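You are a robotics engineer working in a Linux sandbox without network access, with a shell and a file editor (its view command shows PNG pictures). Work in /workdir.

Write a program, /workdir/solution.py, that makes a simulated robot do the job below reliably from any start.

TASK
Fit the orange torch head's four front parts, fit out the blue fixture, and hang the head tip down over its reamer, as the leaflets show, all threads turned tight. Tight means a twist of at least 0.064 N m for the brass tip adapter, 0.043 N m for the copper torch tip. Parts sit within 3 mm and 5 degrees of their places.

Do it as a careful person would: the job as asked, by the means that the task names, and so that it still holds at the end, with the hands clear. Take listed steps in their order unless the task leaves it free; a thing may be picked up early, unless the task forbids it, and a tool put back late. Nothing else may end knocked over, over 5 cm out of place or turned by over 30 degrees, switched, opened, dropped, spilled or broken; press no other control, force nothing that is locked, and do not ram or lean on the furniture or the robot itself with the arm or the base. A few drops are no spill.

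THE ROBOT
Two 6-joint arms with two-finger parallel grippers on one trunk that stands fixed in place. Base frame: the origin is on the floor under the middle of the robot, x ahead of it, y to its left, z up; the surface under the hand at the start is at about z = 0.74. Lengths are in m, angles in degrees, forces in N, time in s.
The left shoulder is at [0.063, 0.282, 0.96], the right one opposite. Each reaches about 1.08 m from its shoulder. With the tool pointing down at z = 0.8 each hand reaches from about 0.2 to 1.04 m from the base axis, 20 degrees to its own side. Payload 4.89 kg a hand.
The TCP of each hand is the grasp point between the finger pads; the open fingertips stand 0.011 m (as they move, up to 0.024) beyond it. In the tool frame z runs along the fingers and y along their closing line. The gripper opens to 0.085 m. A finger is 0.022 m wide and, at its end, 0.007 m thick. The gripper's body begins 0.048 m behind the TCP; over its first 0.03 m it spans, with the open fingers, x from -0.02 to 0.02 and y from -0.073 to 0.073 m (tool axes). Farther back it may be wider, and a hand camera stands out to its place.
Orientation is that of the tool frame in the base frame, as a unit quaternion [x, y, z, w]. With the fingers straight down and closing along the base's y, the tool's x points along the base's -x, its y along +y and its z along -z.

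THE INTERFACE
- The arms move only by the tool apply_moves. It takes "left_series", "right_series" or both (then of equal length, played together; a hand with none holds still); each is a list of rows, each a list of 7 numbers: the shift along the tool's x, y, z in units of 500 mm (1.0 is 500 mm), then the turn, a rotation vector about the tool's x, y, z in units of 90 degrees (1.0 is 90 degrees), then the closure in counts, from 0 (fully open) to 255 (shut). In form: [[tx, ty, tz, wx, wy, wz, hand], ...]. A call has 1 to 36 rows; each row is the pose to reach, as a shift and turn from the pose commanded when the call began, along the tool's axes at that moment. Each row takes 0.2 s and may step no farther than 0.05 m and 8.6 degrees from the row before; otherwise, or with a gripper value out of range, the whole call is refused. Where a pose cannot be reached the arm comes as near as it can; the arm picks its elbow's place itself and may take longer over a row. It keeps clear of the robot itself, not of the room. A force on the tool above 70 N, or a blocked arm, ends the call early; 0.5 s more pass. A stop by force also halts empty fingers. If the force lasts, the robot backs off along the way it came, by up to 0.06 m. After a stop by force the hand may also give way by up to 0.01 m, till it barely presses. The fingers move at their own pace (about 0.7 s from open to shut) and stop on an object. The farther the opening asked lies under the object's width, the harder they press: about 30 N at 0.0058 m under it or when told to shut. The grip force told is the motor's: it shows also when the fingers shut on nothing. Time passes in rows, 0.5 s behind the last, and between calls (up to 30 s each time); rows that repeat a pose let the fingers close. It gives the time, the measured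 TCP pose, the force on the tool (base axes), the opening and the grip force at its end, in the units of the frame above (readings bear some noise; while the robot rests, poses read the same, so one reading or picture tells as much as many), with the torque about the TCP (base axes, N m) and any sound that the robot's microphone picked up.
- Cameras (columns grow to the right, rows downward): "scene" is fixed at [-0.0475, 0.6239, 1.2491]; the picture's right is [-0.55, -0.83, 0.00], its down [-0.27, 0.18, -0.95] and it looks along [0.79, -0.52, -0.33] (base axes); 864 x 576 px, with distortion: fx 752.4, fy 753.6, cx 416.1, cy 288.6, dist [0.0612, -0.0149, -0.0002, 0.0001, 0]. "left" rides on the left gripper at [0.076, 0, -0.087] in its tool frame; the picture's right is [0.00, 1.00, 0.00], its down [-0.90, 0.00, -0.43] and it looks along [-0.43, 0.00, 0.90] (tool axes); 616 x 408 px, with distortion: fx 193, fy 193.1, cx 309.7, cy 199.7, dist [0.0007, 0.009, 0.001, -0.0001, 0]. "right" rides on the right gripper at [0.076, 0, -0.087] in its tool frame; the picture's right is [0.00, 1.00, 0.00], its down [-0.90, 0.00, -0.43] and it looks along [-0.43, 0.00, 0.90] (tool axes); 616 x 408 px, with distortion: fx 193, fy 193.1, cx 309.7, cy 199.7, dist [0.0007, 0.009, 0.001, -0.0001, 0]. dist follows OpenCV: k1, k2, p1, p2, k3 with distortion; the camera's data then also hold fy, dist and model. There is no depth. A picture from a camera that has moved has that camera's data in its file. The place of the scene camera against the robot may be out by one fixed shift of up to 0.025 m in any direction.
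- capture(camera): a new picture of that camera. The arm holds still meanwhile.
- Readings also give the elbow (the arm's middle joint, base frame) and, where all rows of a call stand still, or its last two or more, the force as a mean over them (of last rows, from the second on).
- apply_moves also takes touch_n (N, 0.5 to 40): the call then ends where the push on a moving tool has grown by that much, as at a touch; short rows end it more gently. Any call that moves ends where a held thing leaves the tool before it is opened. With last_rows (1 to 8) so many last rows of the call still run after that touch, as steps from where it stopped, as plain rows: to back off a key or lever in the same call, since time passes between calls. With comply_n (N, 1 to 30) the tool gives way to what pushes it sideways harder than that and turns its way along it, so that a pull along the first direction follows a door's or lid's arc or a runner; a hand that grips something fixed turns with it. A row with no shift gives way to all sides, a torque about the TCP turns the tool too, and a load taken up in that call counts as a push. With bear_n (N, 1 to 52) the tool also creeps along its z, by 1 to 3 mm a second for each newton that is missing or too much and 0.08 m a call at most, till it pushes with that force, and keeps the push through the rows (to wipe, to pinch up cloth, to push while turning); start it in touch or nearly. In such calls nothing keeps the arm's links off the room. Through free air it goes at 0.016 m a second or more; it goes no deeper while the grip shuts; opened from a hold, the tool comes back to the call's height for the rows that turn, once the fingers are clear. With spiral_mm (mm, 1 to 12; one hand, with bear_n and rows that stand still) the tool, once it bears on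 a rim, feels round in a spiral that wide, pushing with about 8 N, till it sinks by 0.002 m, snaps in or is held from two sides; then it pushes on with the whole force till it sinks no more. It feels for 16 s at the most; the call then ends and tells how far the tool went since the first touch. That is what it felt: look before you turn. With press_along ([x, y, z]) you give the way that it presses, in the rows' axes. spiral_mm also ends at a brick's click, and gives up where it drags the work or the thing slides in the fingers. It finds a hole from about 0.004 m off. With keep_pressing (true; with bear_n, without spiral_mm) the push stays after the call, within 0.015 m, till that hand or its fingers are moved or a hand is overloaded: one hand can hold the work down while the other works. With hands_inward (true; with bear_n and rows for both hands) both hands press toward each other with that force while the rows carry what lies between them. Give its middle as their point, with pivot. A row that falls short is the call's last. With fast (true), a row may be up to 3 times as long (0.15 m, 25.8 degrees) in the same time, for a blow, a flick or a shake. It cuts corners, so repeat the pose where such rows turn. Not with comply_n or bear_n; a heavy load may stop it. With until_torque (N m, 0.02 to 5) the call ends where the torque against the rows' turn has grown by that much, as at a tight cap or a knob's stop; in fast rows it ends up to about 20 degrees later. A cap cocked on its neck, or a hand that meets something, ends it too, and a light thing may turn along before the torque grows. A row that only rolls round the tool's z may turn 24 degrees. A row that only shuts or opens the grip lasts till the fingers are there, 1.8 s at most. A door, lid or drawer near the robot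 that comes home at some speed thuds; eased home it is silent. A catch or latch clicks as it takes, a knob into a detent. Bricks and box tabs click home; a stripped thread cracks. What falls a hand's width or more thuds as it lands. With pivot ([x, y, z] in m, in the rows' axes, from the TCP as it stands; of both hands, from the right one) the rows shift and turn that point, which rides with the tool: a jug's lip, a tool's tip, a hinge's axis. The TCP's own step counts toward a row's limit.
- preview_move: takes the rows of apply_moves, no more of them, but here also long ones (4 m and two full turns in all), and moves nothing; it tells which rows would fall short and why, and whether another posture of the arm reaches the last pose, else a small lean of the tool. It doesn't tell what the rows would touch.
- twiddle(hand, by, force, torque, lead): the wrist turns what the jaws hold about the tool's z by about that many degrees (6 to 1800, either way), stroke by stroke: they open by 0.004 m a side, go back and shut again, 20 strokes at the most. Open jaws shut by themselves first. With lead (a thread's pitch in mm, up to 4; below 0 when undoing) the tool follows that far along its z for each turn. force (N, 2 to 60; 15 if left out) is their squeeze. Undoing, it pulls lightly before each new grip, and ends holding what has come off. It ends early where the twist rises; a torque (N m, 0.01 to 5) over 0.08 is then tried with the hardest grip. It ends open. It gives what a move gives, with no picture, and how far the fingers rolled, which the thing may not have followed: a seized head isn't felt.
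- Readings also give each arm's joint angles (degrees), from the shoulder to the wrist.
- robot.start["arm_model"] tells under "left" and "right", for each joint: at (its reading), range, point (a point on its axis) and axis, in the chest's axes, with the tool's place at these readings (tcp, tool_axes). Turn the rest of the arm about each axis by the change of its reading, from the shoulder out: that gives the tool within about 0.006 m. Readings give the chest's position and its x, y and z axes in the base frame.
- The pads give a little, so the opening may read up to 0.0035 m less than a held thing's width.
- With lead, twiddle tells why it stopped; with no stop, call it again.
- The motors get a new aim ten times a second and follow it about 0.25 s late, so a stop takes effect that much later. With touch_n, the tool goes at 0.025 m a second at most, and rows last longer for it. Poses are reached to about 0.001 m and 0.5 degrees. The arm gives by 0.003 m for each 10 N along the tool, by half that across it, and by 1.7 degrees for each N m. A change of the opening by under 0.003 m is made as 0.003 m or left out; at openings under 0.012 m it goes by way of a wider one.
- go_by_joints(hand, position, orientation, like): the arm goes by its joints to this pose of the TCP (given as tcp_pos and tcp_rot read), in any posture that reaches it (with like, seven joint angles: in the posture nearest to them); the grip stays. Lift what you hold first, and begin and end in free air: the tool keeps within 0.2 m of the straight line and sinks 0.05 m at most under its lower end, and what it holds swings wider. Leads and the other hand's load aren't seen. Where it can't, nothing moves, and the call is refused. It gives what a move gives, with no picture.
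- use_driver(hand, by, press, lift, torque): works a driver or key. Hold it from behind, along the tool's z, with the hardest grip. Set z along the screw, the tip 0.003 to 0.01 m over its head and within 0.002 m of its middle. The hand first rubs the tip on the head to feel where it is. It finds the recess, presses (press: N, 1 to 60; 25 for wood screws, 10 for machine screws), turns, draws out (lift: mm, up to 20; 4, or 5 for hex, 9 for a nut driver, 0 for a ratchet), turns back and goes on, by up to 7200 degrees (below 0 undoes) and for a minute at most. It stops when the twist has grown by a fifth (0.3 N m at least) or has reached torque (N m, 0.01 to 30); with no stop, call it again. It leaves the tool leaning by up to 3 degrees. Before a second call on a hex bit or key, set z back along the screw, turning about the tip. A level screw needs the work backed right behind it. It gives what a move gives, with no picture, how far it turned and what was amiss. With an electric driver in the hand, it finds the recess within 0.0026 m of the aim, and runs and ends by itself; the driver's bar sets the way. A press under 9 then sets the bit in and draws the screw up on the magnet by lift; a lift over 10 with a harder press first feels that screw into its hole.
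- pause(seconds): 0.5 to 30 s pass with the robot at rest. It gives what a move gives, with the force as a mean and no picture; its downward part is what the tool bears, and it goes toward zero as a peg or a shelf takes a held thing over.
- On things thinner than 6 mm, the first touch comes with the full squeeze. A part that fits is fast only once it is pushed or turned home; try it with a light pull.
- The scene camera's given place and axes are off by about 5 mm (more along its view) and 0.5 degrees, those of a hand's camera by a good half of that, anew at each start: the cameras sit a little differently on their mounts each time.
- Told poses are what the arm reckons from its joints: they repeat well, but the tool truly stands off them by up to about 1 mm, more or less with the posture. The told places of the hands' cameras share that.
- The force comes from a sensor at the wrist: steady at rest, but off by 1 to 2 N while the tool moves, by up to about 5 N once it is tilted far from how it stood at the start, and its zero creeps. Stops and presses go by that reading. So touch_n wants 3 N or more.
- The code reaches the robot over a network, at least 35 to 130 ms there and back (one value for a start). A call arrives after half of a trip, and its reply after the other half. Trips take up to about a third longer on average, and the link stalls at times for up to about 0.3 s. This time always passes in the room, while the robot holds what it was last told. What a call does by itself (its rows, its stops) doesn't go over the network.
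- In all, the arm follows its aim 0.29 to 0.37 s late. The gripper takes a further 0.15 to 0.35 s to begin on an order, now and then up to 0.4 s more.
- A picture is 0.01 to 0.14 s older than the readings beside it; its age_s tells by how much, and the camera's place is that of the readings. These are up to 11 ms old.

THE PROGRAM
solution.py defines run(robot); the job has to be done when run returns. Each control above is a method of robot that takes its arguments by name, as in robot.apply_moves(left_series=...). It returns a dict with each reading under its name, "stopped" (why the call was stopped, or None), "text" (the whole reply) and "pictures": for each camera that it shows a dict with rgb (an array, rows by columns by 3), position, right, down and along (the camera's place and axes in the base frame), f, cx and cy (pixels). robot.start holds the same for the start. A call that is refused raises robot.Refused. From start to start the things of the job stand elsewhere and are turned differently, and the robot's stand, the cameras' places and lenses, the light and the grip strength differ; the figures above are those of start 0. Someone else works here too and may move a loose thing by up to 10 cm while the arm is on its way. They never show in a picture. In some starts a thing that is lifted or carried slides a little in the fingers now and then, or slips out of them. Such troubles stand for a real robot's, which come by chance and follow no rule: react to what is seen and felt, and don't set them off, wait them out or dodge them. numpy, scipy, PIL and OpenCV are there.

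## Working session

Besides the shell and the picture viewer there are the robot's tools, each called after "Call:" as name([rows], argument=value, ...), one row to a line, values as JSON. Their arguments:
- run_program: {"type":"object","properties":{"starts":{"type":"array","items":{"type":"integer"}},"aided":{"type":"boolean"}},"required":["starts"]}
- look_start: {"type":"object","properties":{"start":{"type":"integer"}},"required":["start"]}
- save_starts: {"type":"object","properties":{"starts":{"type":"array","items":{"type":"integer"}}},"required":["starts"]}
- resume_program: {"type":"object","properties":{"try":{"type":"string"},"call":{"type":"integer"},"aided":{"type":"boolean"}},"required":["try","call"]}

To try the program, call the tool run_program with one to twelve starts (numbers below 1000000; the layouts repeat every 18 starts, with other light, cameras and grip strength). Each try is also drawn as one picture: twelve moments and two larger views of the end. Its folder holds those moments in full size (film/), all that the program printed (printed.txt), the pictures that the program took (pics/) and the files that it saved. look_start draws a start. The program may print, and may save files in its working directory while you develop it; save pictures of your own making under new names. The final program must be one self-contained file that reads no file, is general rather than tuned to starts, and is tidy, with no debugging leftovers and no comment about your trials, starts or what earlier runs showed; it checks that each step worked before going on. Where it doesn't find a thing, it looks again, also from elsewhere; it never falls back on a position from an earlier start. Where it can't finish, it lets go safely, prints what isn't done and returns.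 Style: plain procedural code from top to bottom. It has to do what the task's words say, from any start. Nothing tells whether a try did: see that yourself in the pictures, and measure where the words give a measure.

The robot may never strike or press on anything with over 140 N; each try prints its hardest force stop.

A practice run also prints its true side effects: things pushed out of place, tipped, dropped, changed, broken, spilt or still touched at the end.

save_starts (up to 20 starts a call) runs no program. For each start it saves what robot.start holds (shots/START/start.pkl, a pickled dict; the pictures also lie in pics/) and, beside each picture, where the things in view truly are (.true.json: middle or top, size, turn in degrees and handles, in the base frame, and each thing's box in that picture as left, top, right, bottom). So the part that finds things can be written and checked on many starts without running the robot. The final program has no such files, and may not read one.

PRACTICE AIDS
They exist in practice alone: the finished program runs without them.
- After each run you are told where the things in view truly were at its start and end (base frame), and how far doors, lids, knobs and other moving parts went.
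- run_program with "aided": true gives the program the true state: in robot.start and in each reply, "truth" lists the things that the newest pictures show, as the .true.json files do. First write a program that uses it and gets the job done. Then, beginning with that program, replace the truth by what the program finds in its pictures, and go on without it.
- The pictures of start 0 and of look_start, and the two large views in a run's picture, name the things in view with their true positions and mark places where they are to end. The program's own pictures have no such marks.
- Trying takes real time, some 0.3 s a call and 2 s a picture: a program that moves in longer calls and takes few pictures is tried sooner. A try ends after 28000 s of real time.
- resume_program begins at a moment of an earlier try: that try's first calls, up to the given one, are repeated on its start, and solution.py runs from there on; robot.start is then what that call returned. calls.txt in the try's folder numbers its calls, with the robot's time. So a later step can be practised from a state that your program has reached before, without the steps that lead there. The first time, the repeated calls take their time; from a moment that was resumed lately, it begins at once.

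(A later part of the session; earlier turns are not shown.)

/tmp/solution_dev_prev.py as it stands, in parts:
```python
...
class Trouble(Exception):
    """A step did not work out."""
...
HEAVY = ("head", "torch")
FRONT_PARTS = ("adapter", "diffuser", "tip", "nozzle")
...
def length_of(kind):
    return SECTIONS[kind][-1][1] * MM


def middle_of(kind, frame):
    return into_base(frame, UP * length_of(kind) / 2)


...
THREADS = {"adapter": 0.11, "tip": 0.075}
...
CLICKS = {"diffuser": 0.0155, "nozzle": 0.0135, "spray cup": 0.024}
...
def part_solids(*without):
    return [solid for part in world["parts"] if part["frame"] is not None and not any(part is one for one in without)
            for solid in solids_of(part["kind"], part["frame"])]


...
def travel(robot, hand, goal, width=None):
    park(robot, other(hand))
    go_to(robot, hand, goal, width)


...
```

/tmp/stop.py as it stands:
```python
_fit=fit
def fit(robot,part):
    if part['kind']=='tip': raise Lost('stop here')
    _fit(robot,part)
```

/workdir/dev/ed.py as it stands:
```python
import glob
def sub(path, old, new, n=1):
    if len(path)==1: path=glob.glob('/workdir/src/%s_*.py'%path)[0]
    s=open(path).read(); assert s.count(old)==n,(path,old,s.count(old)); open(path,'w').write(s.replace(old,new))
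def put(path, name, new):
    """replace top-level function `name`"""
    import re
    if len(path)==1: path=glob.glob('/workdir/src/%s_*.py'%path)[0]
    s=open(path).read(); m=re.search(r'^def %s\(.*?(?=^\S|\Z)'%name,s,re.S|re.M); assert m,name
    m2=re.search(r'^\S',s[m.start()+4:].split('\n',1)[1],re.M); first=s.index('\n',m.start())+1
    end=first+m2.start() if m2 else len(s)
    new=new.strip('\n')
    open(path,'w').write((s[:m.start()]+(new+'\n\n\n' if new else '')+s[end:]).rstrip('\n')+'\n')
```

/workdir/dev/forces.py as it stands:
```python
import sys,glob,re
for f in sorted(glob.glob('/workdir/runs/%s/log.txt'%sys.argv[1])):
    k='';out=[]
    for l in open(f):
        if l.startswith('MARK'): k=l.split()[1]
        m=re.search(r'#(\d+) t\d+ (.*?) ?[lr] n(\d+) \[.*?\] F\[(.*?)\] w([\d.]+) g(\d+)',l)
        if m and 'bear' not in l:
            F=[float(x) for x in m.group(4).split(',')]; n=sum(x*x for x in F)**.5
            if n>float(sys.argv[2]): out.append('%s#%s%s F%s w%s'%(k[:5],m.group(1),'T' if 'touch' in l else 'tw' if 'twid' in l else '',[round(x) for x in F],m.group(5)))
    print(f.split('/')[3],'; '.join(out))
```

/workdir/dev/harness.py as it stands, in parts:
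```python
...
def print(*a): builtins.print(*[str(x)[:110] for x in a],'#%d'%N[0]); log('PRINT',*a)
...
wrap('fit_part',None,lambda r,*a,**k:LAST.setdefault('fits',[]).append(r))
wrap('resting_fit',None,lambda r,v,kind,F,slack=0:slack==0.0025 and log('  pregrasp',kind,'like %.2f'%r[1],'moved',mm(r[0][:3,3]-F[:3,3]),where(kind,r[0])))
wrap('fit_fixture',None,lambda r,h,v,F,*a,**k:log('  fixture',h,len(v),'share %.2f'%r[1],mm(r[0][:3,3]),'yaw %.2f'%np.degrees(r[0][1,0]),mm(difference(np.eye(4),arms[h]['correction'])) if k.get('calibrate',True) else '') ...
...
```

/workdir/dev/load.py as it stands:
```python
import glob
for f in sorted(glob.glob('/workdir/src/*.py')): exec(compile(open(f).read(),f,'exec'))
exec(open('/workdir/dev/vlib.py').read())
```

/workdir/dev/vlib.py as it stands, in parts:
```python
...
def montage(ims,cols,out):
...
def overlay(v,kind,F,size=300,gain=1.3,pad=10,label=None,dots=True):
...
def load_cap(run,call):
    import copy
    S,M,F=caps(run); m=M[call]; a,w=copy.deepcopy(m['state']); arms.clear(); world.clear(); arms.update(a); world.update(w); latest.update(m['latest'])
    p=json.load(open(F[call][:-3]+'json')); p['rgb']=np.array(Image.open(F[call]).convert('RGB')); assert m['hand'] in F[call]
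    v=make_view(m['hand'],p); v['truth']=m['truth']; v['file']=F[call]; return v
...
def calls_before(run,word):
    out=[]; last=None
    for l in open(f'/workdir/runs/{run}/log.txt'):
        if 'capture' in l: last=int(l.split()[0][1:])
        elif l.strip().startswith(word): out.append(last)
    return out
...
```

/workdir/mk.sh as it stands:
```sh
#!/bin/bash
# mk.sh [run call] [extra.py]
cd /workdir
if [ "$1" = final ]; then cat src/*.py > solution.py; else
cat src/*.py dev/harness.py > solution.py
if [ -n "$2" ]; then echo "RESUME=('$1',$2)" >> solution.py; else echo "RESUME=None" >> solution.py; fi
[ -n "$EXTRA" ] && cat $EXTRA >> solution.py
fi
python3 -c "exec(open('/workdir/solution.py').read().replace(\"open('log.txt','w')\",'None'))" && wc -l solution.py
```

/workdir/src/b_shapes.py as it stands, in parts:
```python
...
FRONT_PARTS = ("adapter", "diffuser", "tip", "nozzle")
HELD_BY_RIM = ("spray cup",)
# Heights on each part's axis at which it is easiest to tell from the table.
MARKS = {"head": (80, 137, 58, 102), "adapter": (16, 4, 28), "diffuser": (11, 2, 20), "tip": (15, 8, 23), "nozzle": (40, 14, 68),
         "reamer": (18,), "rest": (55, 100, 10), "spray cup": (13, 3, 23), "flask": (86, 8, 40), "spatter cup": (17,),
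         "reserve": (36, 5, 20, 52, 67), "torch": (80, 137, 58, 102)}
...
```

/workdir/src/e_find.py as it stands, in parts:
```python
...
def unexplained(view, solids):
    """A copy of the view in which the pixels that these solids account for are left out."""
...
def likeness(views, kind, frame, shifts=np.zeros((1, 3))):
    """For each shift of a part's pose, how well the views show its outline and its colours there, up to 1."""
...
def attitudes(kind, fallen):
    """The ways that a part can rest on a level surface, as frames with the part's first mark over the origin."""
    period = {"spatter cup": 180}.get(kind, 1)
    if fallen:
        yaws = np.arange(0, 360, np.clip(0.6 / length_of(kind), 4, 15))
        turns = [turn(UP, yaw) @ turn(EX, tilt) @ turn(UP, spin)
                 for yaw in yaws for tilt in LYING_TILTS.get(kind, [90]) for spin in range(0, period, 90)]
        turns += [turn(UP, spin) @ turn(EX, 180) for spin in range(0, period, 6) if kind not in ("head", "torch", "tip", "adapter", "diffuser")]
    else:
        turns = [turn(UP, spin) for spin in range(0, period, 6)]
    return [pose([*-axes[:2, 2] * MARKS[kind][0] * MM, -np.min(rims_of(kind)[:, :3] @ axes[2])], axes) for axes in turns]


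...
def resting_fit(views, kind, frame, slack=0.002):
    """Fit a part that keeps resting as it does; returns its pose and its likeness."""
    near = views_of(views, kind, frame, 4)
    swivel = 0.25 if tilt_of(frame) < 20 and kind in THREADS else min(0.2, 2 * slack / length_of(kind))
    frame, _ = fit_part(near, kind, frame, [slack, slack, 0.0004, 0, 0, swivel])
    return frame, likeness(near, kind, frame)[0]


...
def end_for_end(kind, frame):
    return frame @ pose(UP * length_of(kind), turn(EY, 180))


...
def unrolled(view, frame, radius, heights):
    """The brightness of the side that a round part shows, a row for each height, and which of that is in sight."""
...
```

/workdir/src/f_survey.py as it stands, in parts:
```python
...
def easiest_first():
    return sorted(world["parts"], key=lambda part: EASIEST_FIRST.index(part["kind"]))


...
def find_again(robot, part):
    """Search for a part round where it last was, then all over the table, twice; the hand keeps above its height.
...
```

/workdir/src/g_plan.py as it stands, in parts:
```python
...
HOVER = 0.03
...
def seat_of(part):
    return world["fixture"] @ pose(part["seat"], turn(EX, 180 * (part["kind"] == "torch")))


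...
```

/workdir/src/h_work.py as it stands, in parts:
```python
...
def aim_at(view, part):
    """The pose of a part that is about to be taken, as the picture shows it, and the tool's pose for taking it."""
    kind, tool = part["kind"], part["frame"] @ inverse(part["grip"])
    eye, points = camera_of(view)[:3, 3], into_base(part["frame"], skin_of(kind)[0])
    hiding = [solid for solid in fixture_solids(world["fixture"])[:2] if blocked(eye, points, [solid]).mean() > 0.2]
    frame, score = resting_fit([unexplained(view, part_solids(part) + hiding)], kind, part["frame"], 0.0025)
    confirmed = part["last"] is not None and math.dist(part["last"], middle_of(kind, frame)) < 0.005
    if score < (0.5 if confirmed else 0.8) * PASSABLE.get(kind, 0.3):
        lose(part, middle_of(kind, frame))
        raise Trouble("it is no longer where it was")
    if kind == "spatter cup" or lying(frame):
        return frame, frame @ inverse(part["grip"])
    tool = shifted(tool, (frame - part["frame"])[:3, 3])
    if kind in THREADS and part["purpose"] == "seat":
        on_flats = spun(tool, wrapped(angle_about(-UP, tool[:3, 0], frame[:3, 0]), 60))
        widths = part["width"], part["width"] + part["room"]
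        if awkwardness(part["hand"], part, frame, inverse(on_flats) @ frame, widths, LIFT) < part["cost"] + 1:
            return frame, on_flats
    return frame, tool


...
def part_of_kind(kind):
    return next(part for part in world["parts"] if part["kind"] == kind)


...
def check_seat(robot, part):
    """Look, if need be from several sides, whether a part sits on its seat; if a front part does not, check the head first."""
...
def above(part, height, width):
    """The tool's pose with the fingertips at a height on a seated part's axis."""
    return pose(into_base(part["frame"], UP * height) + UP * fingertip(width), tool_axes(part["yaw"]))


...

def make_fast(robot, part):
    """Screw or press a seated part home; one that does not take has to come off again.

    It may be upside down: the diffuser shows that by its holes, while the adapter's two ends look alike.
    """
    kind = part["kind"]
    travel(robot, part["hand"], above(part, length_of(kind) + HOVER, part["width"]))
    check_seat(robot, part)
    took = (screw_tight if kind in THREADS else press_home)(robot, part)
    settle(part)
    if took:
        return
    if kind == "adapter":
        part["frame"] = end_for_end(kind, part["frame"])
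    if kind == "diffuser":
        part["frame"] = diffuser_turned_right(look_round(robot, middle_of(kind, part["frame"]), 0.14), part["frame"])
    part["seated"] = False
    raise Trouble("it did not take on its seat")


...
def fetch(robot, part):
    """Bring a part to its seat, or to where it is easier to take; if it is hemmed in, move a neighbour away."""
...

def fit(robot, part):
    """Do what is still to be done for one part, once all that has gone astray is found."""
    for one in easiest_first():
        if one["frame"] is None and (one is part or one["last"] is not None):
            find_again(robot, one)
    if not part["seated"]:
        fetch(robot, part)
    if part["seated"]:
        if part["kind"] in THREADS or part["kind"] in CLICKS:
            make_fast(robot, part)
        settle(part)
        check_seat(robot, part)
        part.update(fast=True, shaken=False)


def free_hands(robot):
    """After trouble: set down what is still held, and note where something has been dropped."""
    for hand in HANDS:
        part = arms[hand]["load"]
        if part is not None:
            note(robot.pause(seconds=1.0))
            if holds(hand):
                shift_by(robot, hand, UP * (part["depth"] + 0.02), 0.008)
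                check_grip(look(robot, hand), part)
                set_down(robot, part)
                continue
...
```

Call:
resume_program(try="023_start41", call=214, aided=true)

```text
start 41: the program ran to its end; ended at 1050 s after 176 calls; force stops 0; side effects: none; picture: runs/030_start41/film.png
truly, at the start (base frame, m): reamer middle [0.73, 0.225, 0.763], turned -90.0 degrees; head rest middle [0.548, -0.102, 0.8], turned 35.0 degrees; small oil flask middle [0.686, -0.555, 0.786], turned 0.0 degrees; yellow spatter cup middle [0.614, -0.377, 0.757], turned 56.0 degrees; silver reserve nozzle middle [0.546, -0.272, 0.776], turned -107.0 degrees; silver reserve nozzle middle [0.534, 0.028, 0.776], turned -137.0 degrees; silver reserve nozzle middle [0.745, -0.371, 0.776], turned -21.0 degrees; orange torch head middle [0.642, 0.298, 0.766], turned 159.0 degrees; brass spray cup middle [0.485, -0.266, 0.753], turned 26.0 degrees; brass tip adapter middle [0.627, 0.38, 0.756], turned -159.0 degrees; white gas diffuser middle [0.58, 0.278, 0.751], turned 174.0 degrees; copper torch tip middle [0.738, 0.309, 0.754], turned 72.0 degrees; copper torch nozzle middle [0.57, 0.095, 0.776], turned -72.0 degrees
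truly, at the end (base frame, m): reamer middle [0.73, 0.225, 0.763], turned -90.0 degrees; head rest middle [0.548, -0.102, 0.8], turned 35.0 degrees; small oil flask middle [0.686, -0.555, 0.786], turned 0.0 degrees; yellow spatter cup middle [0.614, -0.377, 0.757], turned 56.0 degrees; silver reserve nozzle middle [0.546, -0.272, 0.776], turned -107.0 degrees; silver reserve nozzle middle [0.534, 0.028, 0.776], turned -137.0 degrees; silver reserve nozzle middle [0.745, -0.371, 0.776], turned -21.0 degrees; orange torch head middle [0.675, 0.085, 0.853], turned 28.0 degrees; brass spray cup middle [0.485, -0.266, 0.753], turned 26.0 degrees; brass tip adapter middle [0.675, 0.085, 0.958], turned 148.0 degrees; white gas diffuser middle [0.675, 0.085, 0.953], turned -121.0 degrees; copper torch tip middle [0.738, 0.309, 0.754], turned 72.0 degrees; copper torch nozzle middle [0.57, 0.095, 0.776], turned -72.0 degrees
diffuser: it did not take on its seat #252
diffuser: it is no longer where it was #254
diffuser: it is no longer where it was #276
diffuser: it is no longer where it was #290
Stopped: the diffuser is nowhere to be seen #389
Not known to be in place: diffuser, tip, nozzle, reamer, rest, spray cup, flask, spatter cup, reserve, reserve #390
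```

```bash
cd /workdir; grep -v -E '^   #[0-9]+ (t[0-9]+  [lr] )' runs/030_start41/log.txt | cut -c1-200 | sed -n 18,62p; cat > /tmp/t3.py <<'EOF'
exec(open('/workdir/dev/load.py').read())
run='030_start41'; ims=[]
for c in calls_before(run,'pregrasp diffuser')[1:]:
    v=load_cap(run,c); p=part_of_kind('diffuser'); F=p['frame']
    u=unexplained(v,part_solids(p))
    G,s=resting_fit([u],'diffuser',F,0.0025); print(s, likeness([v],'diffuser',G), likeness([v],'diffuser',F))
    ims+= [overlay(v,'diffuser',F,250,1.0,25,str(c)),overlay(u,'diffuser',G,250,1.0,25,str(c))]
montage(ims,6,'/workdir/v/t.png')
EOF
python3 /tmp/t3.py
```

```text
  peck diffuser [-0.4  0.   0.2]
   #236 capture left
  seated diffuser share 0.72 [-0.6 -0.4  0.1] [674.8  84.6 953.1] tilt 0.2 az -138 ERR [ 0.8 -0.4  0.1] true tilt 180
   #238 t604 {'touch_n': 8} l n1 [0.6753, 0.0846, 1.0047] F[-0.2, 0.1, -0.3] w15.6 g0 
   #239 t605 {'touch_n': 8} l n1 [0.6754, 0.0846, 1.0048] F[0.1, -0.1, -0.4] w15.6 g0 
   #240 t606 {'touch_n': 8} l n1 [0.6744, 0.0841, 1.0048] F[0.4, -0.3, -0.3] w15.6 g0 
   #241 t609 {'touch_n': 4} l n35 [0.6745, 0.0846, 0.9965] F[-0.1, -0.8, 0.2] w15.6 g0 stopped in row 14 (left hand): TOUCH
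   #242 t612 {'bear_n': 22} l n10 [0.675, 0.085, 0.9874] F[-1.2, 1.6, 21.1] w16.3 g3 
   #243 t614 {'bear_n': 32} l n10 [0.6755, 0.0847, 0.9873] F[-2.8, 2.0, 31.1] w16.3 g4 
   #248 capture left
   #250 capture left
   #252 capture left
PRINT diffuser: it did not take on its seat
MARK diffuser 252 real 509
  grasp diffuser seat left cost 5.7 room 0.02 [ 0.  -0.  37.3] lean 0.0 side -0.0
  SLOW choose_grasp 14
   #254 capture left
  pregrasp diffuser like 0.00 moved [0. 0. 0.] [674.8  84.6 953. ] tilt 0.2 az -138 ERR [-0.2 -0.4  0. ] true tilt 180
PRINT diffuser: it is no longer where it was
MARK diffuser 254 real 533
   #256 capture left
   #258 capture left
   #260 capture left
  sight diffuser 3 0.42 [639.  -58.3 766. ] tilt 90.0 az -0; 0.27 [612.  104.2 766. ] tilt 90.0 az -175
   #263 capture right
   #265 capture right
   #267 capture right
  sight diffuser 3 0.17 [640.2 -74.5 766. ] tilt 90.0 az 0; 0.13 [660.7 -74.5 821. ] tilt 0.0 az 179
   #270 capture left
   #272 capture left
   #274 capture left
  sight diffuser 3 0.35 [633.4 103.7 765.9] tilt 90.0 az 1; 0.28 [632.9  68.5 766. ] tilt 90.0 az 179
  inspected diffuser True [633.4 103.7 765.9] tilt 90.0 az -179 ERR [ -41.6   18.7 -187.1] true tilt 180
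  grasp diffuser stand left cost 15.3 room 0.02 [-16.8   0.   23.1] lean -75.0 side -0.0
   #276 capture left
  pregrasp diffuser like 0.16 moved [-1.9  0.3 -0. ] [631.5 104.7 765.9] tilt 90.0 az 177 ERR [ -43.5   19.7 -187.1] true tilt 180
PRINT diffuser: it is no longer where it was
MARK diffuser 276 real 605
   #278 capture left
   #280 capture left
   #282 capture left
  sight diffuser 3 0.40 [612.   79.5 766. ] tilt 90.0 az -180; 0.40 [634.1 105.  765.9] tilt 90.0 az 179
   #284 capture left
   #286 capture left
   #288 capture left
0.0 [0.5532] [0.5532]
0.1617412505108583 [0.167] [0.053]
0.2228027623481421 [0.217] [0.0702]
(1500, 250)
```

View /workdir/v/t.png

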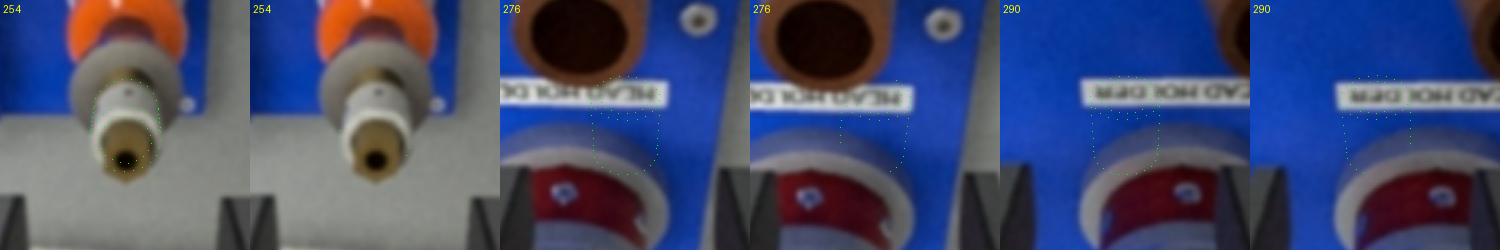

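```bash
cd /workdir; cat > /tmp/t3.py <<'EOF'
exec(open('/workdir/dev/load.py').read())
run='030_start41'; ims=[]; us=[]
for c in (236,248,250,252,254):
    v=load_cap(run,c); p=part_of_kind('diffuser'); F=p['frame']
    ims+= [overlay(v,'diffuser',F,280,1.0,15,str(c))]
    heights=np.arange(16,5.9,-.5); light, seen = unrolled(v, F, 10, heights)
    print(c,np.sum(np.maximum(np.minimum(light[:, :-6], light[:, 6:]) - light[:, 3:-3], 0) * seen[:, 3:-3], 1).round(2))
    us.append(Image.fromarray(np.clip(np.exp(unrolled(v,F,10,np.arange(22,0,-.5))[0])-20,0,255).astype(np.uint8)).resize((280,280)).convert('RGB'))
montage(ims+us,5,'/workdir/v/t.png')
EOF
python3 /tmp/t3.py
```

```text
236 [0.08 0.07 0.06 0.06 0.05 0.03 0.04 0.06 0.09 0.12 0.19 0.27 0.34 0.39 0.39 0.35 0.32 0.32 0.31 0.28 0.24]
248 [0.05 0.04 0.04 0.04 0.04 0.03 0.04 0.06 0.09 0.12 0.16 0.2  0.27 0.31 0.36 0.4  0.44 0.47 0.48 0.47 0.45]
250 [0.   0.   0.   0.02 0.05 0.08 0.12 0.15 0.18 0.22 0.23 0.2  0.16 0.13 0.09 0.06 0.04 0.01 0.   0.   0.  ]
252 [0.05 0.09 0.14 0.2  0.27 0.31 0.36 0.4  0.4  0.38 0.32 0.27 0.24 0.18 0.13 0.07 0.03 0.01 0.01 0.   0.  ]
254 [0.   0.   0.   0.   0.04 0.08 0.13 0.18 0.21 0.21 0.22 0.23 0.23 0.18 0.12 0.06 0.01 0.   0.   0.   0.  ]
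(1400, 560)
```

View /workdir/v/t.png

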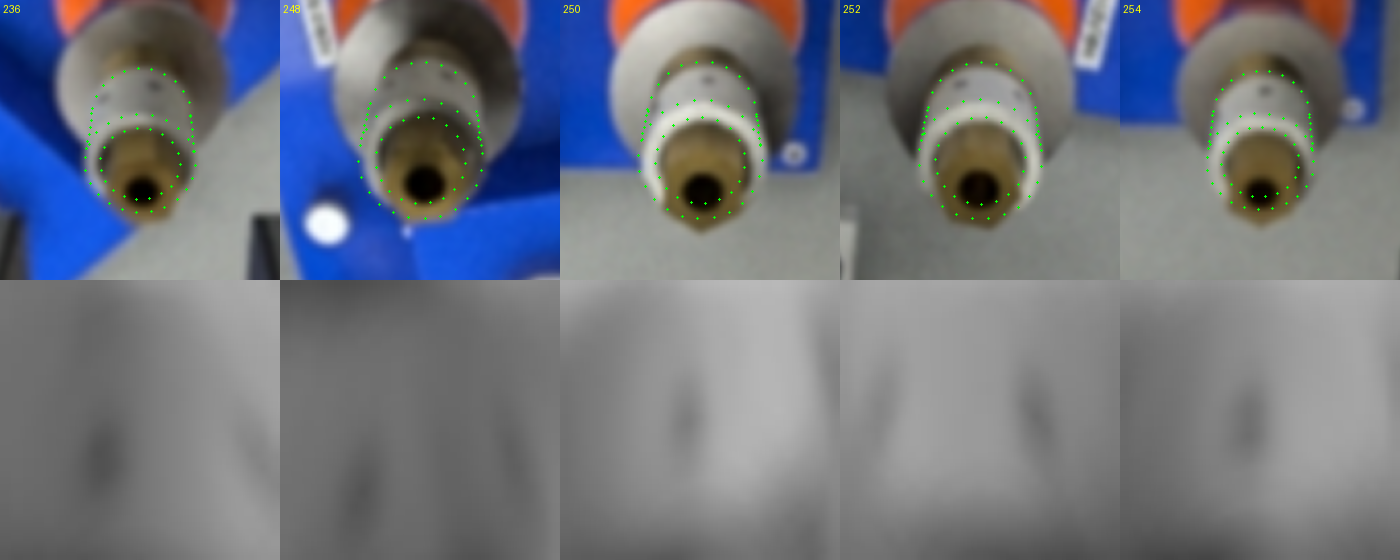

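```bash
cd /workdir; cat > /tmp/e5.py <<'EOF'
exec(open('/workdir/dev/ed.py').read())
put('h','settle','')
put('h','make_fast','')
put('h','fit','''
def fit(robot, part):
    """Do what is still to be done for one part, once all that has gone astray is found.

    A part that will not screw or click onto its seat has to come off again; if it fits there either way, it is upside down.
    """
    kind, took = part["kind"], True
    for one in easiest_first():
        if one["frame"] is None and (one is part or one["last"] is not None):
            find_again(robot, one)
    if not part["seated"]:
        fetch(robot, part)
    if not part["seated"]:
        return
    if kind in THREADS or kind in CLICKS:
        travel(robot, part["hand"], above(part, length_of(kind) + HOVER, part["width"]))
        check_seat(robot, part)
        took = (screw_tight if kind in THREADS else press_home)(robot, part)
    part["frame"][2, 3] = min(part["frame"][2, 3], seat_of(part)[2, 3])
    if not took:
        part.update(seated=False, frame=end_for_end(kind, part["frame"]) if kind in EITHER_WAY else part["frame"])
        raise Trouble("it did not take on its seat")
    check_seat(robot, part)
    part.update(fast=True, shaken=False)
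''')
sub('b','''HELD_BY_RIM = ("spray cup",)
''','''HELD_BY_RIM = ("spray cup",)
# These have the same outline either way up.
EITHER_WAY = ("adapter", "diffuser")
''')
sub('e','''if kind not in ("head", "torch", "tip", "adapter", "diffuser")]''','''if kind not in (*HEAVY, *EITHER_WAY, "tip")]''')
sub('h','''    frame, score = resting_fit([unexplained(view, part_solids(part) + hiding)], kind, part["frame"], 0.0025)
''','''    if kind in FRONT_PARTS and math.dist(part["frame"][:2, 3], seat_of(part)[:2, 3]) < 0.004:
        frame, score = resting_fit([view], kind, part["frame"], 0.001)
    else:
        frame, score = resting_fit([unexplained(view, part_solids(part) + hiding)], kind, part["frame"], 0.0025)
''')
sub('/workdir/dev/harness.py','slack==0.0025','slack in(0.0025,0.001)')
EOF
python3 /tmp/e5.py; EXTRA=/tmp/stop.py ./mk.sh 023_start41 214
```

```text
2131 solution.py
```

Call:
resume_program(try="023_start41", call=214, aided=true)

```text
start 41: the program ran to its end; ended at 754 s after 79 calls; force stops 0; side effects: none; picture: runs/031_start41/film.png
truly, at the start (base frame, m): reamer middle [0.73, 0.225, 0.763], turned -90.0 degrees; head rest middle [0.548, -0.102, 0.8], turned 35.0 degrees; small oil flask middle [0.686, -0.555, 0.786], turned 0.0 degrees; yellow spatter cup middle [0.614, -0.377, 0.757], turned 56.0 degrees; silver reserve nozzle middle [0.546, -0.272, 0.776], turned -107.0 degrees; silver reserve nozzle middle [0.534, 0.028, 0.776], turned -137.0 degrees; silver reserve nozzle middle [0.745, -0.371, 0.776], turned -21.0 degrees; orange torch head middle [0.642, 0.298, 0.766], turned 159.0 degrees; brass spray cup middle [0.485, -0.266, 0.753], turned 26.0 degrees; brass tip adapter middle [0.627, 0.38, 0.756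], turned -159.0 degrees; white gas diffuser middle [0.58, 0.278, 0.751], turned 174.0 degrees; copper torch tip middle [0.738, 0.309, 0.754], turned 72.0 degrees; copper torch nozzle middle [0.57, 0.095, 0.776], turned -72.0 degrees
truly, at the end (base frame, m): reamer middle [0.73, 0.225, 0.763], turned -90.0 degrees; head rest middle [0.548, -0.102, 0.8], turned 35.0 degrees; small oil flask middle [0.686, -0.555, 0.786], turned 0.0 degrees; yellow spatter cup middle [0.614, -0.377, 0.757], turned 56.0 degrees; silver reserve nozzle middle [0.546, -0.272, 0.776], turned -107.0 degrees; silver reserve nozzle middle [0.534, 0.028, 0.776], turned -137.0 degrees; silver reserve nozzle middle [0.745, -0.371, 0.776], turned -21.0 degrees; orange torch head middle [0.675, 0.085, 0.853], turned 29.0 degrees; brass spray cup middle [0.485, -0.266, 0.753], turned 26.0 degrees; brass tip adapter middle [0.675, 0.085, 0.958], turned 148.0 degrees; white gas diffuser middle [0.675, 0.085, 0.953], turned -151.0 degrees; copper torch tip middle [0.738, 0.309, 0.754], turned 72.0 degrees; copper torch nozzle middle [0.57, 0.095, 0.776], turned -72.0 degrees
diffuser: it did not take on its seat #239
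Stopped: stop here #292
Not known to be in place: tip, nozzle, reamer, rest, spray cup, flask, spatter cup, reserve, reserve, reserve, #293
```

```bash
cd /workdir; grep -E '^(MARK|  [a-z]|PRINT)|heard' runs/031_start41/log.txt | cut -c1-220 | sed -n 8,40p;  python3 dev/forces.py '031*' 7.5; ./mk.sh
```

```text
PRINT diffuser: it did not take on its seat
MARK diffuser 239 real 62
  grasp diffuser lay left cost 18.0 room 0.02 [-4.   0.  16.3] lean -90.0 side -0.0
  pregrasp diffuser like 0.25 moved [-0.6  0.   0.2] [675.2  85.3 952.9] tilt 179.9 az 67 ERR [ 0.2  0.3 -0.1] true tilt 180
  inhand diffuser [-3.9  0.  16.6] lean -89.9 side 0.0 -> [-5.5 -0.  16.6] lean -90.3 side 0.0 shares 0.64 0.74 [486.  160.4 780.4] tilt 90.3 az 160 ERR [ 2.  -0.6 -1.6] true tilt 94
MARK diffuser 253 real 158
  grasp diffuser stand left cost 7.8 room 0.02 [-8.1  0.  31. ] lean -45.0 side -0.0
  pregrasp diffuser like 0.48 moved [-1.  -0.2 -0.1] [485.8 160.2 749.8] tilt 90.0 az 158 ERR [ 0.8  0.2 -0.2] true tilt 90
  inhand diffuser [-9.2 -0.  30.5] lean -45.3 side -0.0 -> [-9.5 -0.  30.6] lean -45.3 side -0.0 shares 0.91 0.95 [516.1 189.8 780.5] tilt 0.1 az 166 ERR [ 1.1 -0.2 -0.5] true tilt 1
MARK diffuser 269 real 187
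  grasp diffuser seat left cost 1.4 room 0.02 [ 0.  -0.  29.3] lean -0.0 side 0.0
  pregrasp diffuser like 0.68 moved [-0.8 -0.1 -0. ] [515.  190.3 751. ] tilt 0.0 az -90 ERR [ 1.  -0.7 -0. ] true tilt 0
  inhand diffuser [ 0.4 -0.1 29.5] lean 0.4 side 0.0 -> [ 0.2 -0.1 28.8] lean 0.3 side -0.0 shares 0.60 0.71 [ 676.    84.6 1015.4] tilt 0.2 az 161 ERR [ 1.  -0.4  0.4] true tilt 0
  seat diffuser [ 0.5 -0.7  0. ] share 0.82
  peck diffuser [0.  0.1 1.8]
  seated diffuser share 0.75 [ 0.4 -0.6  1.8] [675.9  84.4 954.8] tilt 0.3 az -83 ERR [ 0.9 -0.6  0.8] true tilt 0
   #288 t745 {'bear_n': 22} l n10 [0.6763, 0.0844, 0.9877] F[-2.8, 1.5, 21.5] w16.3 g2 heard: snap
  seated diffuser share 0.60 [-0.1 -0.2 -0. ] [675.4  84.8 953. ] tilt 0.2 az -93 ERR [ 0.4 -0.2 -0. ] true tilt 0
PRINT Stopped: stop here
PRINT Not known to be in place: tip, nozzle, reamer, rest, spray cup, flask, spatter cup, reserve, reserve, reserve, torch
031_start41 
2127 solution.py
```

```bash
cd /workdir; cat > /tmp/e6.py <<'EOF'
exec(open('/workdir/dev/ed.py').read())
sub('h','''    if kind in FRONT_PARTS and math.dist(part["frame"][:2, 3], seat_of(part)[:2, 3]) < 0.004:
        frame, score = resting_fit([view], kind, part["frame"], 0.001)
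''','''    on_head = kind in FRONT_PARTS and math.dist(part["frame"][:2, 3], seat_of(part)[:2, 3]) < 0.004
    if on_head:
        frame, score = resting_fit([view], kind, part["frame"], 0.001)
''')
sub('h','''    confirmed = part["last"] is not None and math.dist(part["last"], middle_of(kind, frame)) < 0.005
''','''    confirmed = on_head or (part["last"] is not None and math.dist(part["last"], middle_of(kind, frame)) < 0.005)
''')
EOF
python3 /tmp/e6.py; ./mk.sh
```

```text
2128 solution.py
```

Call:
run_program(starts=[124,125,126,127,128,129,130,131])

```text
start 124: the program ran to its end; ended at 955 s after 388 calls; force stops 0; side effects: none; picture: runs/032_start124/film.png
truly, at the start (base frame, m): reamer middle [0.797, 0.187, 0.759], turned 52.0 degrees; head rest middle [0.545, -0.296, 0.8], turned -10.0 degrees; small oil flask middle [0.778, -0.441, 0.786], turned -108.0 degrees; yellow spatter cup middle [0.548, -0.422, 0.757], turned 97.0 degrees; silver reserve nozzle middle [0.537, -0.491, 0.776], turned 146.0 degrees; silver reserve nozzle middle [0.58, -0.201, 0.776], turned -108.0 degrees; silver reserve nozzle middle [0.826, -0.279, 0.776], turned 137.0 degrees; orange torch head middle [0.725, 0.085, 0.853], turned -90.0 degrees; brass spray cup middle [0.627, -0.396, 0.753], turned -79.0 degrees; brass tip adapter middle [0.566, 0.034, 0.756], turned -113.0 degrees; white gas diffuser middle [0.652, 0.26, 0.751], turned -152.0 degrees; copper torch tip middle [0.78, 0.275, 0.766], turned -90.0 degrees; copper torch nozzle middle [0.7, 0.417, 0.776], turned 43.0 degrees; fixture leaflet middle [1.005, -0.356, 0.873], turned -98.0 degrees
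truly, at the end (base frame, m): reamer middle [0.75, -0.035, 0.832], turned 96.0 degrees; head rest middle [0.75, -0.036, 0.87], turned 4.0 degrees; small oil flask middle [0.771, -0.2, 0.802], turned -96.0 degrees; yellow spatter cup middle [0.682, -0.202, 0.773], turned 90.0 degrees; silver reserve nozzle middle [0.665, -0.119, 0.792], turned -169.0 degrees; silver reserve nozzle middle [0.664, -0.005, 0.792], turned -93.0 degrees; silver reserve nozzle middle [0.665, -0.062, 0.792], turned -179.0 degrees; orange torch head middle [0.75, -0.036, 1.005], turned -18.0 degrees; brass spray cup middle [0.75, -0.112, 0.823], turned -33.0 degrees; copper torch nozzle middle [0.75, -0.036, 0.894], turned 131.0 degrees
torch: it slid in the fingers #366
All done. #388

start 125: the program ran to its end; ended at 880 s after 331 calls; force stops 0; side effects: none; picture: runs/032_start125/film.png
truly, at the start (base frame, m): reamer middle [0.78, 0.199, 0.759], turned -13.0 degrees; head rest middle [0.823, -0.313, 0.8], turned -66.0 degrees; small oil flask middle [0.622, -0.474, 0.786], turned -5.0 degrees; yellow spatter cup middle [0.623, -0.301, 0.757], turned 28.0 degrees; silver reserve nozzle middle [0.715, -0.325, 0.776], turned 84.0 degrees; silver reserve nozzle middle [0.548, -0.052, 0.776], turned 177.0 degrees; silver reserve nozzle middle [0.598, -0.035, 0.776], turned -148.0 degrees; orange torch head middle [0.725, 0.135, 0.853], turned -90.0 degrees; brass spray cup middle [0.548, -0.32, 0.753], turned -132.0 degrees; brass tip adapter middle [0.888, 0.066, 0.756], turned 24.0 degrees; white gas diffuser middle [0.603, 0.049, 0.751], turned 0.0 degrees; copper torch tip middle [0.786, 0.365, 0.754], turned 0.0 degrees; copper torch nozzle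 middle [0.633, 0.257, 0.776], turned 114.0 degrees; torch head leaflet middle [0.99, 0.318, 0.873], turned -92.0 degrees
truly, at the end (base frame, m): reamer middle [0.75, 0.015, 0.832], turned -27.0 degrees; head rest middle [0.75, 0.015, 0.87], turned -53.0 degrees; small oil flask middle [0.771, -0.15, 0.802], turned 9.0 degrees; yellow spatter cup middle [0.682, -0.152, 0.773], turned -90.0 degrees; silver reserve nozzle middle [0.665, -0.07, 0.792], turned 128.0 degrees; silver reserve nozzle middle [0.665, -0.012, 0.792], turned -143.0 degrees; silver reserve nozzle middle [0.665, 0.045, 0.792], turned -163.0 degrees; orange torch head middle [0.751, 0.014, 1.005], turned -13.0 degrees; brass spray cup middle [0.75, -0.062, 0.823], turned -88.0 degrees; copper torch nozzle middle [0.751, 0.014, 0.894], turned 83.0 degrees
All done. #331

start 126: the program ran to its end; ended at 1017 s after 364 calls; force stops 0; side effects: none; picture: runs/032_start126/film.png
truly, at the start (base frame, m): reamer middle [0.761, 0.333, 0.759], turned -47.0 degrees; head rest middle [0.625, -0.253, 0.8], turned 15.0 degrees; small oil flask middle [0.772, -0.245, 0.786], turned 35.0 degrees; yellow spatter cup middle [0.635, -0.097, 0.757], turned -88.0 degrees; silver reserve nozzle middle [0.655, -0.439, 0.776], turned -92.0 degrees; silver reserve nozzle middle [0.581, -0.033, 0.776], turned 162.0 degrees; silver reserve nozzle middle [0.847, -0.381, 0.776], turned 159.0 degrees; orange torch head middle [0.775, 0.185, 0.853], turned -90.0 degrees; brass spray cup middle [0.597, 0.1, 0.753], turned -115.0 degrees; brass tip adapter middle [0.664, 0.083, 0.756], turned 158.0 degrees; white gas diffuser middle [0.87, 0.283, 0.751], turned 155.0 degrees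; copper torch tip middle [0.83, 0.375, 0.766], turned -90.0 degrees; copper torch nozzle middle [0.672, 0.211, 0.776], turned -141.0 degrees
truly, at the end (base frame, m): reamer middle [0.8, 0.065, 0.832], turned -63.0 degrees; head rest middle [0.799, 0.065, 0.87], turned 61.0 degrees; small oil flask middle [0.822, -0.1, 0.802], turned 48.0 degrees; yellow spatter cup middle [0.732, -0.102, 0.773], turned -90.0 degrees; silver reserve nozzle middle [0.715, 0.037, 0.792], turned -51.0 degrees; silver reserve nozzle middle [0.714, -0.019, 0.792], turned 117.0 degrees; silver reserve nozzle middle [0.715, 0.095, 0.792], turned -170.0 degrees; orange torch head middle [0.799, 0.065, 1.005], turned 1.0 degrees; brass spray cup middle [0.8, -0.012, 0.823], turned -69.0 degrees; copper torch nozzle middle [0.799, 0.065, 0.894], turned 64.0 degrees
rest: stopped in row 6 (left hand): the held thing left the tool; the commanded pose is now the measured one #176
flask: stopped in row 6 (right hand): the held thing left the tool; the commanded pose is now the measured one #252
All done. #364

start 127: the program ran to its end; ended at 977 s after 360 calls; force stops 0; side effects: none; picture: runs/032_start127/film.png
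truly, at the start (base frame, m): reamer middle [0.73, 0.275, 0.763], turned -90.0 degrees; head rest middle [0.578, -0.268, 0.8], turned -155.0 degrees; small oil flask middle [0.665, -0.278, 0.786], turned 146.0 degrees; yellow spatter cup middle [0.641, -0.518, 0.757], turned 178.0 degrees; silver reserve nozzle middle [0.803, -0.125, 0.776], turned 89.0 degrees; silver reserve nozzle middle [0.628, -0.393, 0.776], turned -90.0 degrees; silver reserve nozzle middle [0.508, -0.266, 0.776], turned 64.0 degrees; orange torch head middle [0.616, 0.334, 0.766], turned 161.0 degrees; brass spray cup middle [0.529, -0.148, 0.753], turned -155.0 degrees; brass tip adapter middle [0.531, 0.171, 0.756], turned 11.0 degrees; white gas diffuser middle [0.526, 0.331, 0.751], turned 173.0 degrees; copper torch tip middle [0.73, 0.325, 0.766], turned -90.0 degrees; copper torch nozzle middle [0.597, 0.385, 0.776], turned 89.0 degrees
truly, at the end (base frame, m): reamer middle [0.7, 0.015, 0.832], turned -105.0 degrees; head rest middle [0.7, 0.015, 0.87], turned -125.0 degrees; small oil flask middle [0.722, -0.15, 0.802], turned 161.0 degrees; yellow spatter cup middle [0.632, -0.151, 0.773], turned 90.0 degrees; silver reserve nozzle middle [0.615, -0.07, 0.792], turned 120.0 degrees; silver reserve nozzle middle [0.614, -0.012, 0.792], turned -45.0 degrees; silver reserve nozzle middle [0.615, 0.045, 0.792], turned 94.0 degrees; orange torch head middle [0.7, 0.014, 1.005], turned 107.0 degrees; brass spray cup middle [0.7, -0.062, 0.823], turned -94.0 degrees; copper torch nozzle middle [0.7, 0.014, 0.894], turned 90.0 degrees
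spray cup: it is no longer where it was #198
All done. #360

start 128: the program ran to its end; ended at 2382 s after 637 calls; force stops 0; side effects: none; picture: runs/032_start128/film.png
truly, at the start (base frame, m): reamer middle [0.785, 0.127, 0.753], turned -25.0 degrees; head rest middle [0.858, -0.44, 0.8], turned -8.0 degrees; small oil flask middle [0.899, -0.06, 0.786], turned -60.0 degrees; yellow spatter cup middle [0.868, -0.203, 0.757], turned -42.0 degrees; silver reserve nozzle middle [0.591, -0.387, 0.776], turned 68.0 degrees; silver reserve nozzle middle [0.686, -0.503, 0.776], turned -92.0 degrees; silver reserve nozzle middle [0.77, -0.446, 0.776], turned -48.0 degrees; orange torch head middle [0.725, 0.035, 0.853], turned -90.0 degrees; brass spray cup middle [0.59, -0.1, 0.753], turned -118.0 degrees; brass tip adapter middle [0.581, -0.189, 0.756], turned -63.0 degrees; white gas diffuser middle [0.848, -0.001, 0.751], turned 6.0 degrees; copper torch tip middle [0.81, 0.151, 0.745], turned 11.0 degrees; copper torch nozzle middle [0.624, -0.008, 0.776], turned 140.0 degrees; torch head leaflet middle [1.009, 0.221, 0.873], turned -87.0 degrees
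truly, at the end (base frame, m): reamer middle [0.75, -0.085, 0.832], turned 117.0 degrees; head rest middle [0.75, -0.085, 0.87], turned 22.0 degrees; small oil flask middle [0.772, -0.249, 0.802], turned -60.0 degrees; yellow spatter cup middle [0.682, -0.252, 0.773], turned 90.0 degrees; silver reserve nozzle middle [0.664, -0.055, 0.792], turned 82.0 degrees; silver reserve nozzle middle [0.665, -0.169, 0.792], turned -47.0 degrees; silver reserve nozzle middle [0.664, -0.112, 0.792], turned -2.0 degrees; orange torch head middle [0.751, -0.085, 1.005], turned -13.0 degrees; brass spray cup middle [0.75, -0.162, 0.823], turned -73.0 degrees; copper torch nozzle middle [0.751, -0.085, 0.894], turned -123.0 degrees
tip: it did not take on its seat #155
tip: it did not take on its seat #178
tip: it did not take on its seat #210
tip: it has moved too far in the fingers #219
tip: it did not take on its seat #257
tip: it did not take on its seat #283
tip: it did not take on its seat #306
tip: the tip is not on its seat #330
All done. #637

start 129: the program ran to its end; ended at 992 s after 340 calls; force stops 0; side effects: none; picture: runs/032_start129/film.png
truly, at the start (base frame, m): reamer middle [0.771, 0.205, 0.759], turned 35.0 degrees; head rest middle [0.839, -0.211, 0.8], turned 33.0 degrees; small oil flask middle [0.607, -0.33, 0.786], turned 158.0 degrees; yellow spatter cup middle [0.921, 0.0, 0.757], turned 121.0 degrees; silver reserve nozzle middle [0.541, -0.08, 0.776], turned -103.0 degrees; silver reserve nozzle middle [0.622, -0.466, 0.776], turned 150.0 degrees; silver reserve nozzle middle [0.703, -0.382, 0.776], turned 71.0 degrees; orange torch head middle [0.725, 0.135, 0.853], turned -90.0 degrees; brass spray cup middle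 [0.607, -0.097, 0.753], turned -26.0 degrees; brass tip adapter middle [0.762, 0.402, 0.756], turned -123.0 degrees; white gas diffuser middle [0.653, 0.269, 0.751], turned 61.0 degrees; copper torch tip middle [0.78, 0.325, 0.766], turned -90.0 degrees; copper torch nozzle middle [0.59, 0.344, 0.776], turned 45.0 degrees
truly, at the end (base frame, m): reamer middle [0.75, 0.015, 0.832], turned 109.0 degrees; head rest middle [0.75, 0.015, 0.87], turned 63.0 degrees; small oil flask middle [0.772, -0.15, 0.802], turned 173.0 degrees; yellow spatter cup middle [0.682, -0.152, 0.773], turned 90.0 degrees; silver reserve nozzle middle [0.664, -0.012, 0.792], turned -60.0 degrees; silver reserve nozzle middle [0.664, -0.069, 0.792], turned -165.0 degrees; silver reserve nozzle middle [0.665, 0.045, 0.792], turned 102.0 degrees; orange torch head middle [0.75, 0.014, 1.005], turned -15.0 degrees; brass spray cup middle [0.75, -0.062, 0.823], turned 19.0 degrees; copper torch nozzle middle [0.75, 0.014, 0.894], turned -105.0 degrees
torch: it slid in the fingers #320
All done. #340

start 130: the program ran to its end; ended at 1307 s after 487 calls; force stops 0; side effects: none; picture: runs/032_start130/film.png
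truly, at the start (base frame, m): reamer middle [0.736, 0.17, 0.759], turned 121.0 degrees; head rest middle [0.692, -0.02, 0.8], turned -121.0 degrees; small oil flask middle [0.443, -0.07, 0.786], turned 172.0 degrees; yellow spatter cup middle [0.469, -0.304, 0.757], turned 91.0 degrees; silver reserve nozzle middle [0.615, -0.382, 0.776], turned 2.0 degrees; silver reserve nozzle middle [0.565, -0.348, 0.776], turned 2.0 degrees; silver reserve nozzle middle [0.698, -0.29, 0.776], turned -133.0 degrees; orange torch head middle [0.478, 0.287, 0.766], turned 39.0 degrees; brass spray cup middle [0.474, -0.224, 0.753], turned -166.0 degrees; brass tip adapter middle [0.443, 0.328, 0.746], turned 105.0 degrees; white gas diffuser middle [0.424, 0.025, 0.751], turned -92.0 degrees; copper torch tip middle [0.63, 0.325, 0.766], turned -90.0 degrees; copper torch nozzle middle [0.724, 0.229, 0.776], turned 54.0 degrees; fixture leaflet middle [0.864, -0.34, 0.873], turned -94.0 degrees; torch head leaflet middle [0.876, 0.341, 0.873], turned -92.0 degrees
truly, at the end (base frame, m): reamer middle [0.6, 0.015, 0.832], turned 115.0 degrees; head rest middle [0.6, 0.015, 0.87], turned -121.0 degrees; small oil flask middle [0.622, -0.15, 0.802], turned 141.0 degrees; yellow spatter cup middle [0.532, -0.152, 0.773], turned -90.0 degrees; silver reserve nozzle middle [0.515, 0.045, 0.792], turned 34.0 degrees; silver reserve nozzle middle [0.514, -0.069, 0.792], turned -120.0 degrees; silver reserve nozzle middle [0.515, -0.013, 0.792], turned -89.0 degrees; orange torch head middle [0.6, 0.014, 1.005], turned -75.0 degrees; brass spray cup middle [0.6, -0.062, 0.823], turned -137.0 degrees; copper torch nozzle middle [0.599, 0.014, 0.894], turned -63.0 degrees
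adapter: it is no longer where it was #103
reserve: stopped in row 8 (right hand): the held thing left the tool; the commanded pose is now the measured o #408
All done. #487

start 131: the program ran to its end; ended at 1039 s after 382 calls; force stops 0; side effects: none; picture: runs/032_start131/film.png
truly, at the start (base frame, m): reamer middle [0.73, 0.225, 0.763], turned -90.0 degrees; head rest middle [0.548, -0.102, 0.8], turned 35.0 degrees; small oil flask middle [0.687, -0.555, 0.786], turned 0.0 degrees; yellow spatter cup middle [0.614, -0.377, 0.757], turned 56.0 degrees; silver reserve nozzle middle [0.546, -0.272, 0.776], turned -107.0 degrees; silver reserve nozzle middle [0.534, 0.028, 0.776], turned -137.0 degrees; silver reserve nozzle middle [0.745, -0.371, 0.776], turned -21.0 degrees; orange torch head middle [0.641, 0.298, 0.766], turned 159.0 degrees; brass spray cup middle [0.486, -0.266, 0.753], turned 26.0 degrees; brass tip adapter middle [0.627, 0.38, 0.756], turned -159.0 degrees; white gas diffuser middle [0.58, 0.278, 0.751], turned 174.0 degrees; copper torch tip middle [0.738, 0.309, 0.754], turned 72.0 degrees; copper torch nozzle middle [0.57, 0.095, 0.776], turned -72.0 degrees; fixture leaflet middle [0.976, -0.262, 0.873], turned -86.0 degrees
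truly, at the end (base frame, m): reamer middle [0.7, -0.035, 0.832], turned -120.0 degrees; head rest middle [0.7, -0.034, 0.87], turned 5.0 degrees; small oil flask middle [0.722, -0.2, 0.802], turned 0.0 degrees; yellow spatter cup middle [0.632, -0.201, 0.773], turned -90.0 degrees; silver reserve nozzle middle [0.614, -0.119, 0.792], turned -61.0 degrees; silver reserve nozzle middle [0.614, -0.005, 0.792], turned -166.0 degrees; silver reserve nozzle middle [0.615, -0.062, 0.792], turned 25.0 degrees; orange torch head middle [0.7, -0.035, 1.005], turned 152.0 degrees; brass spray cup middle [0.7, -0.112, 0.823], turned 130.0 degrees; copper torch nozzle middle [0.7, -0.035, 0.894], turned -33.0 degrees
tip: it is no longer where it was #128
All done. #382
```

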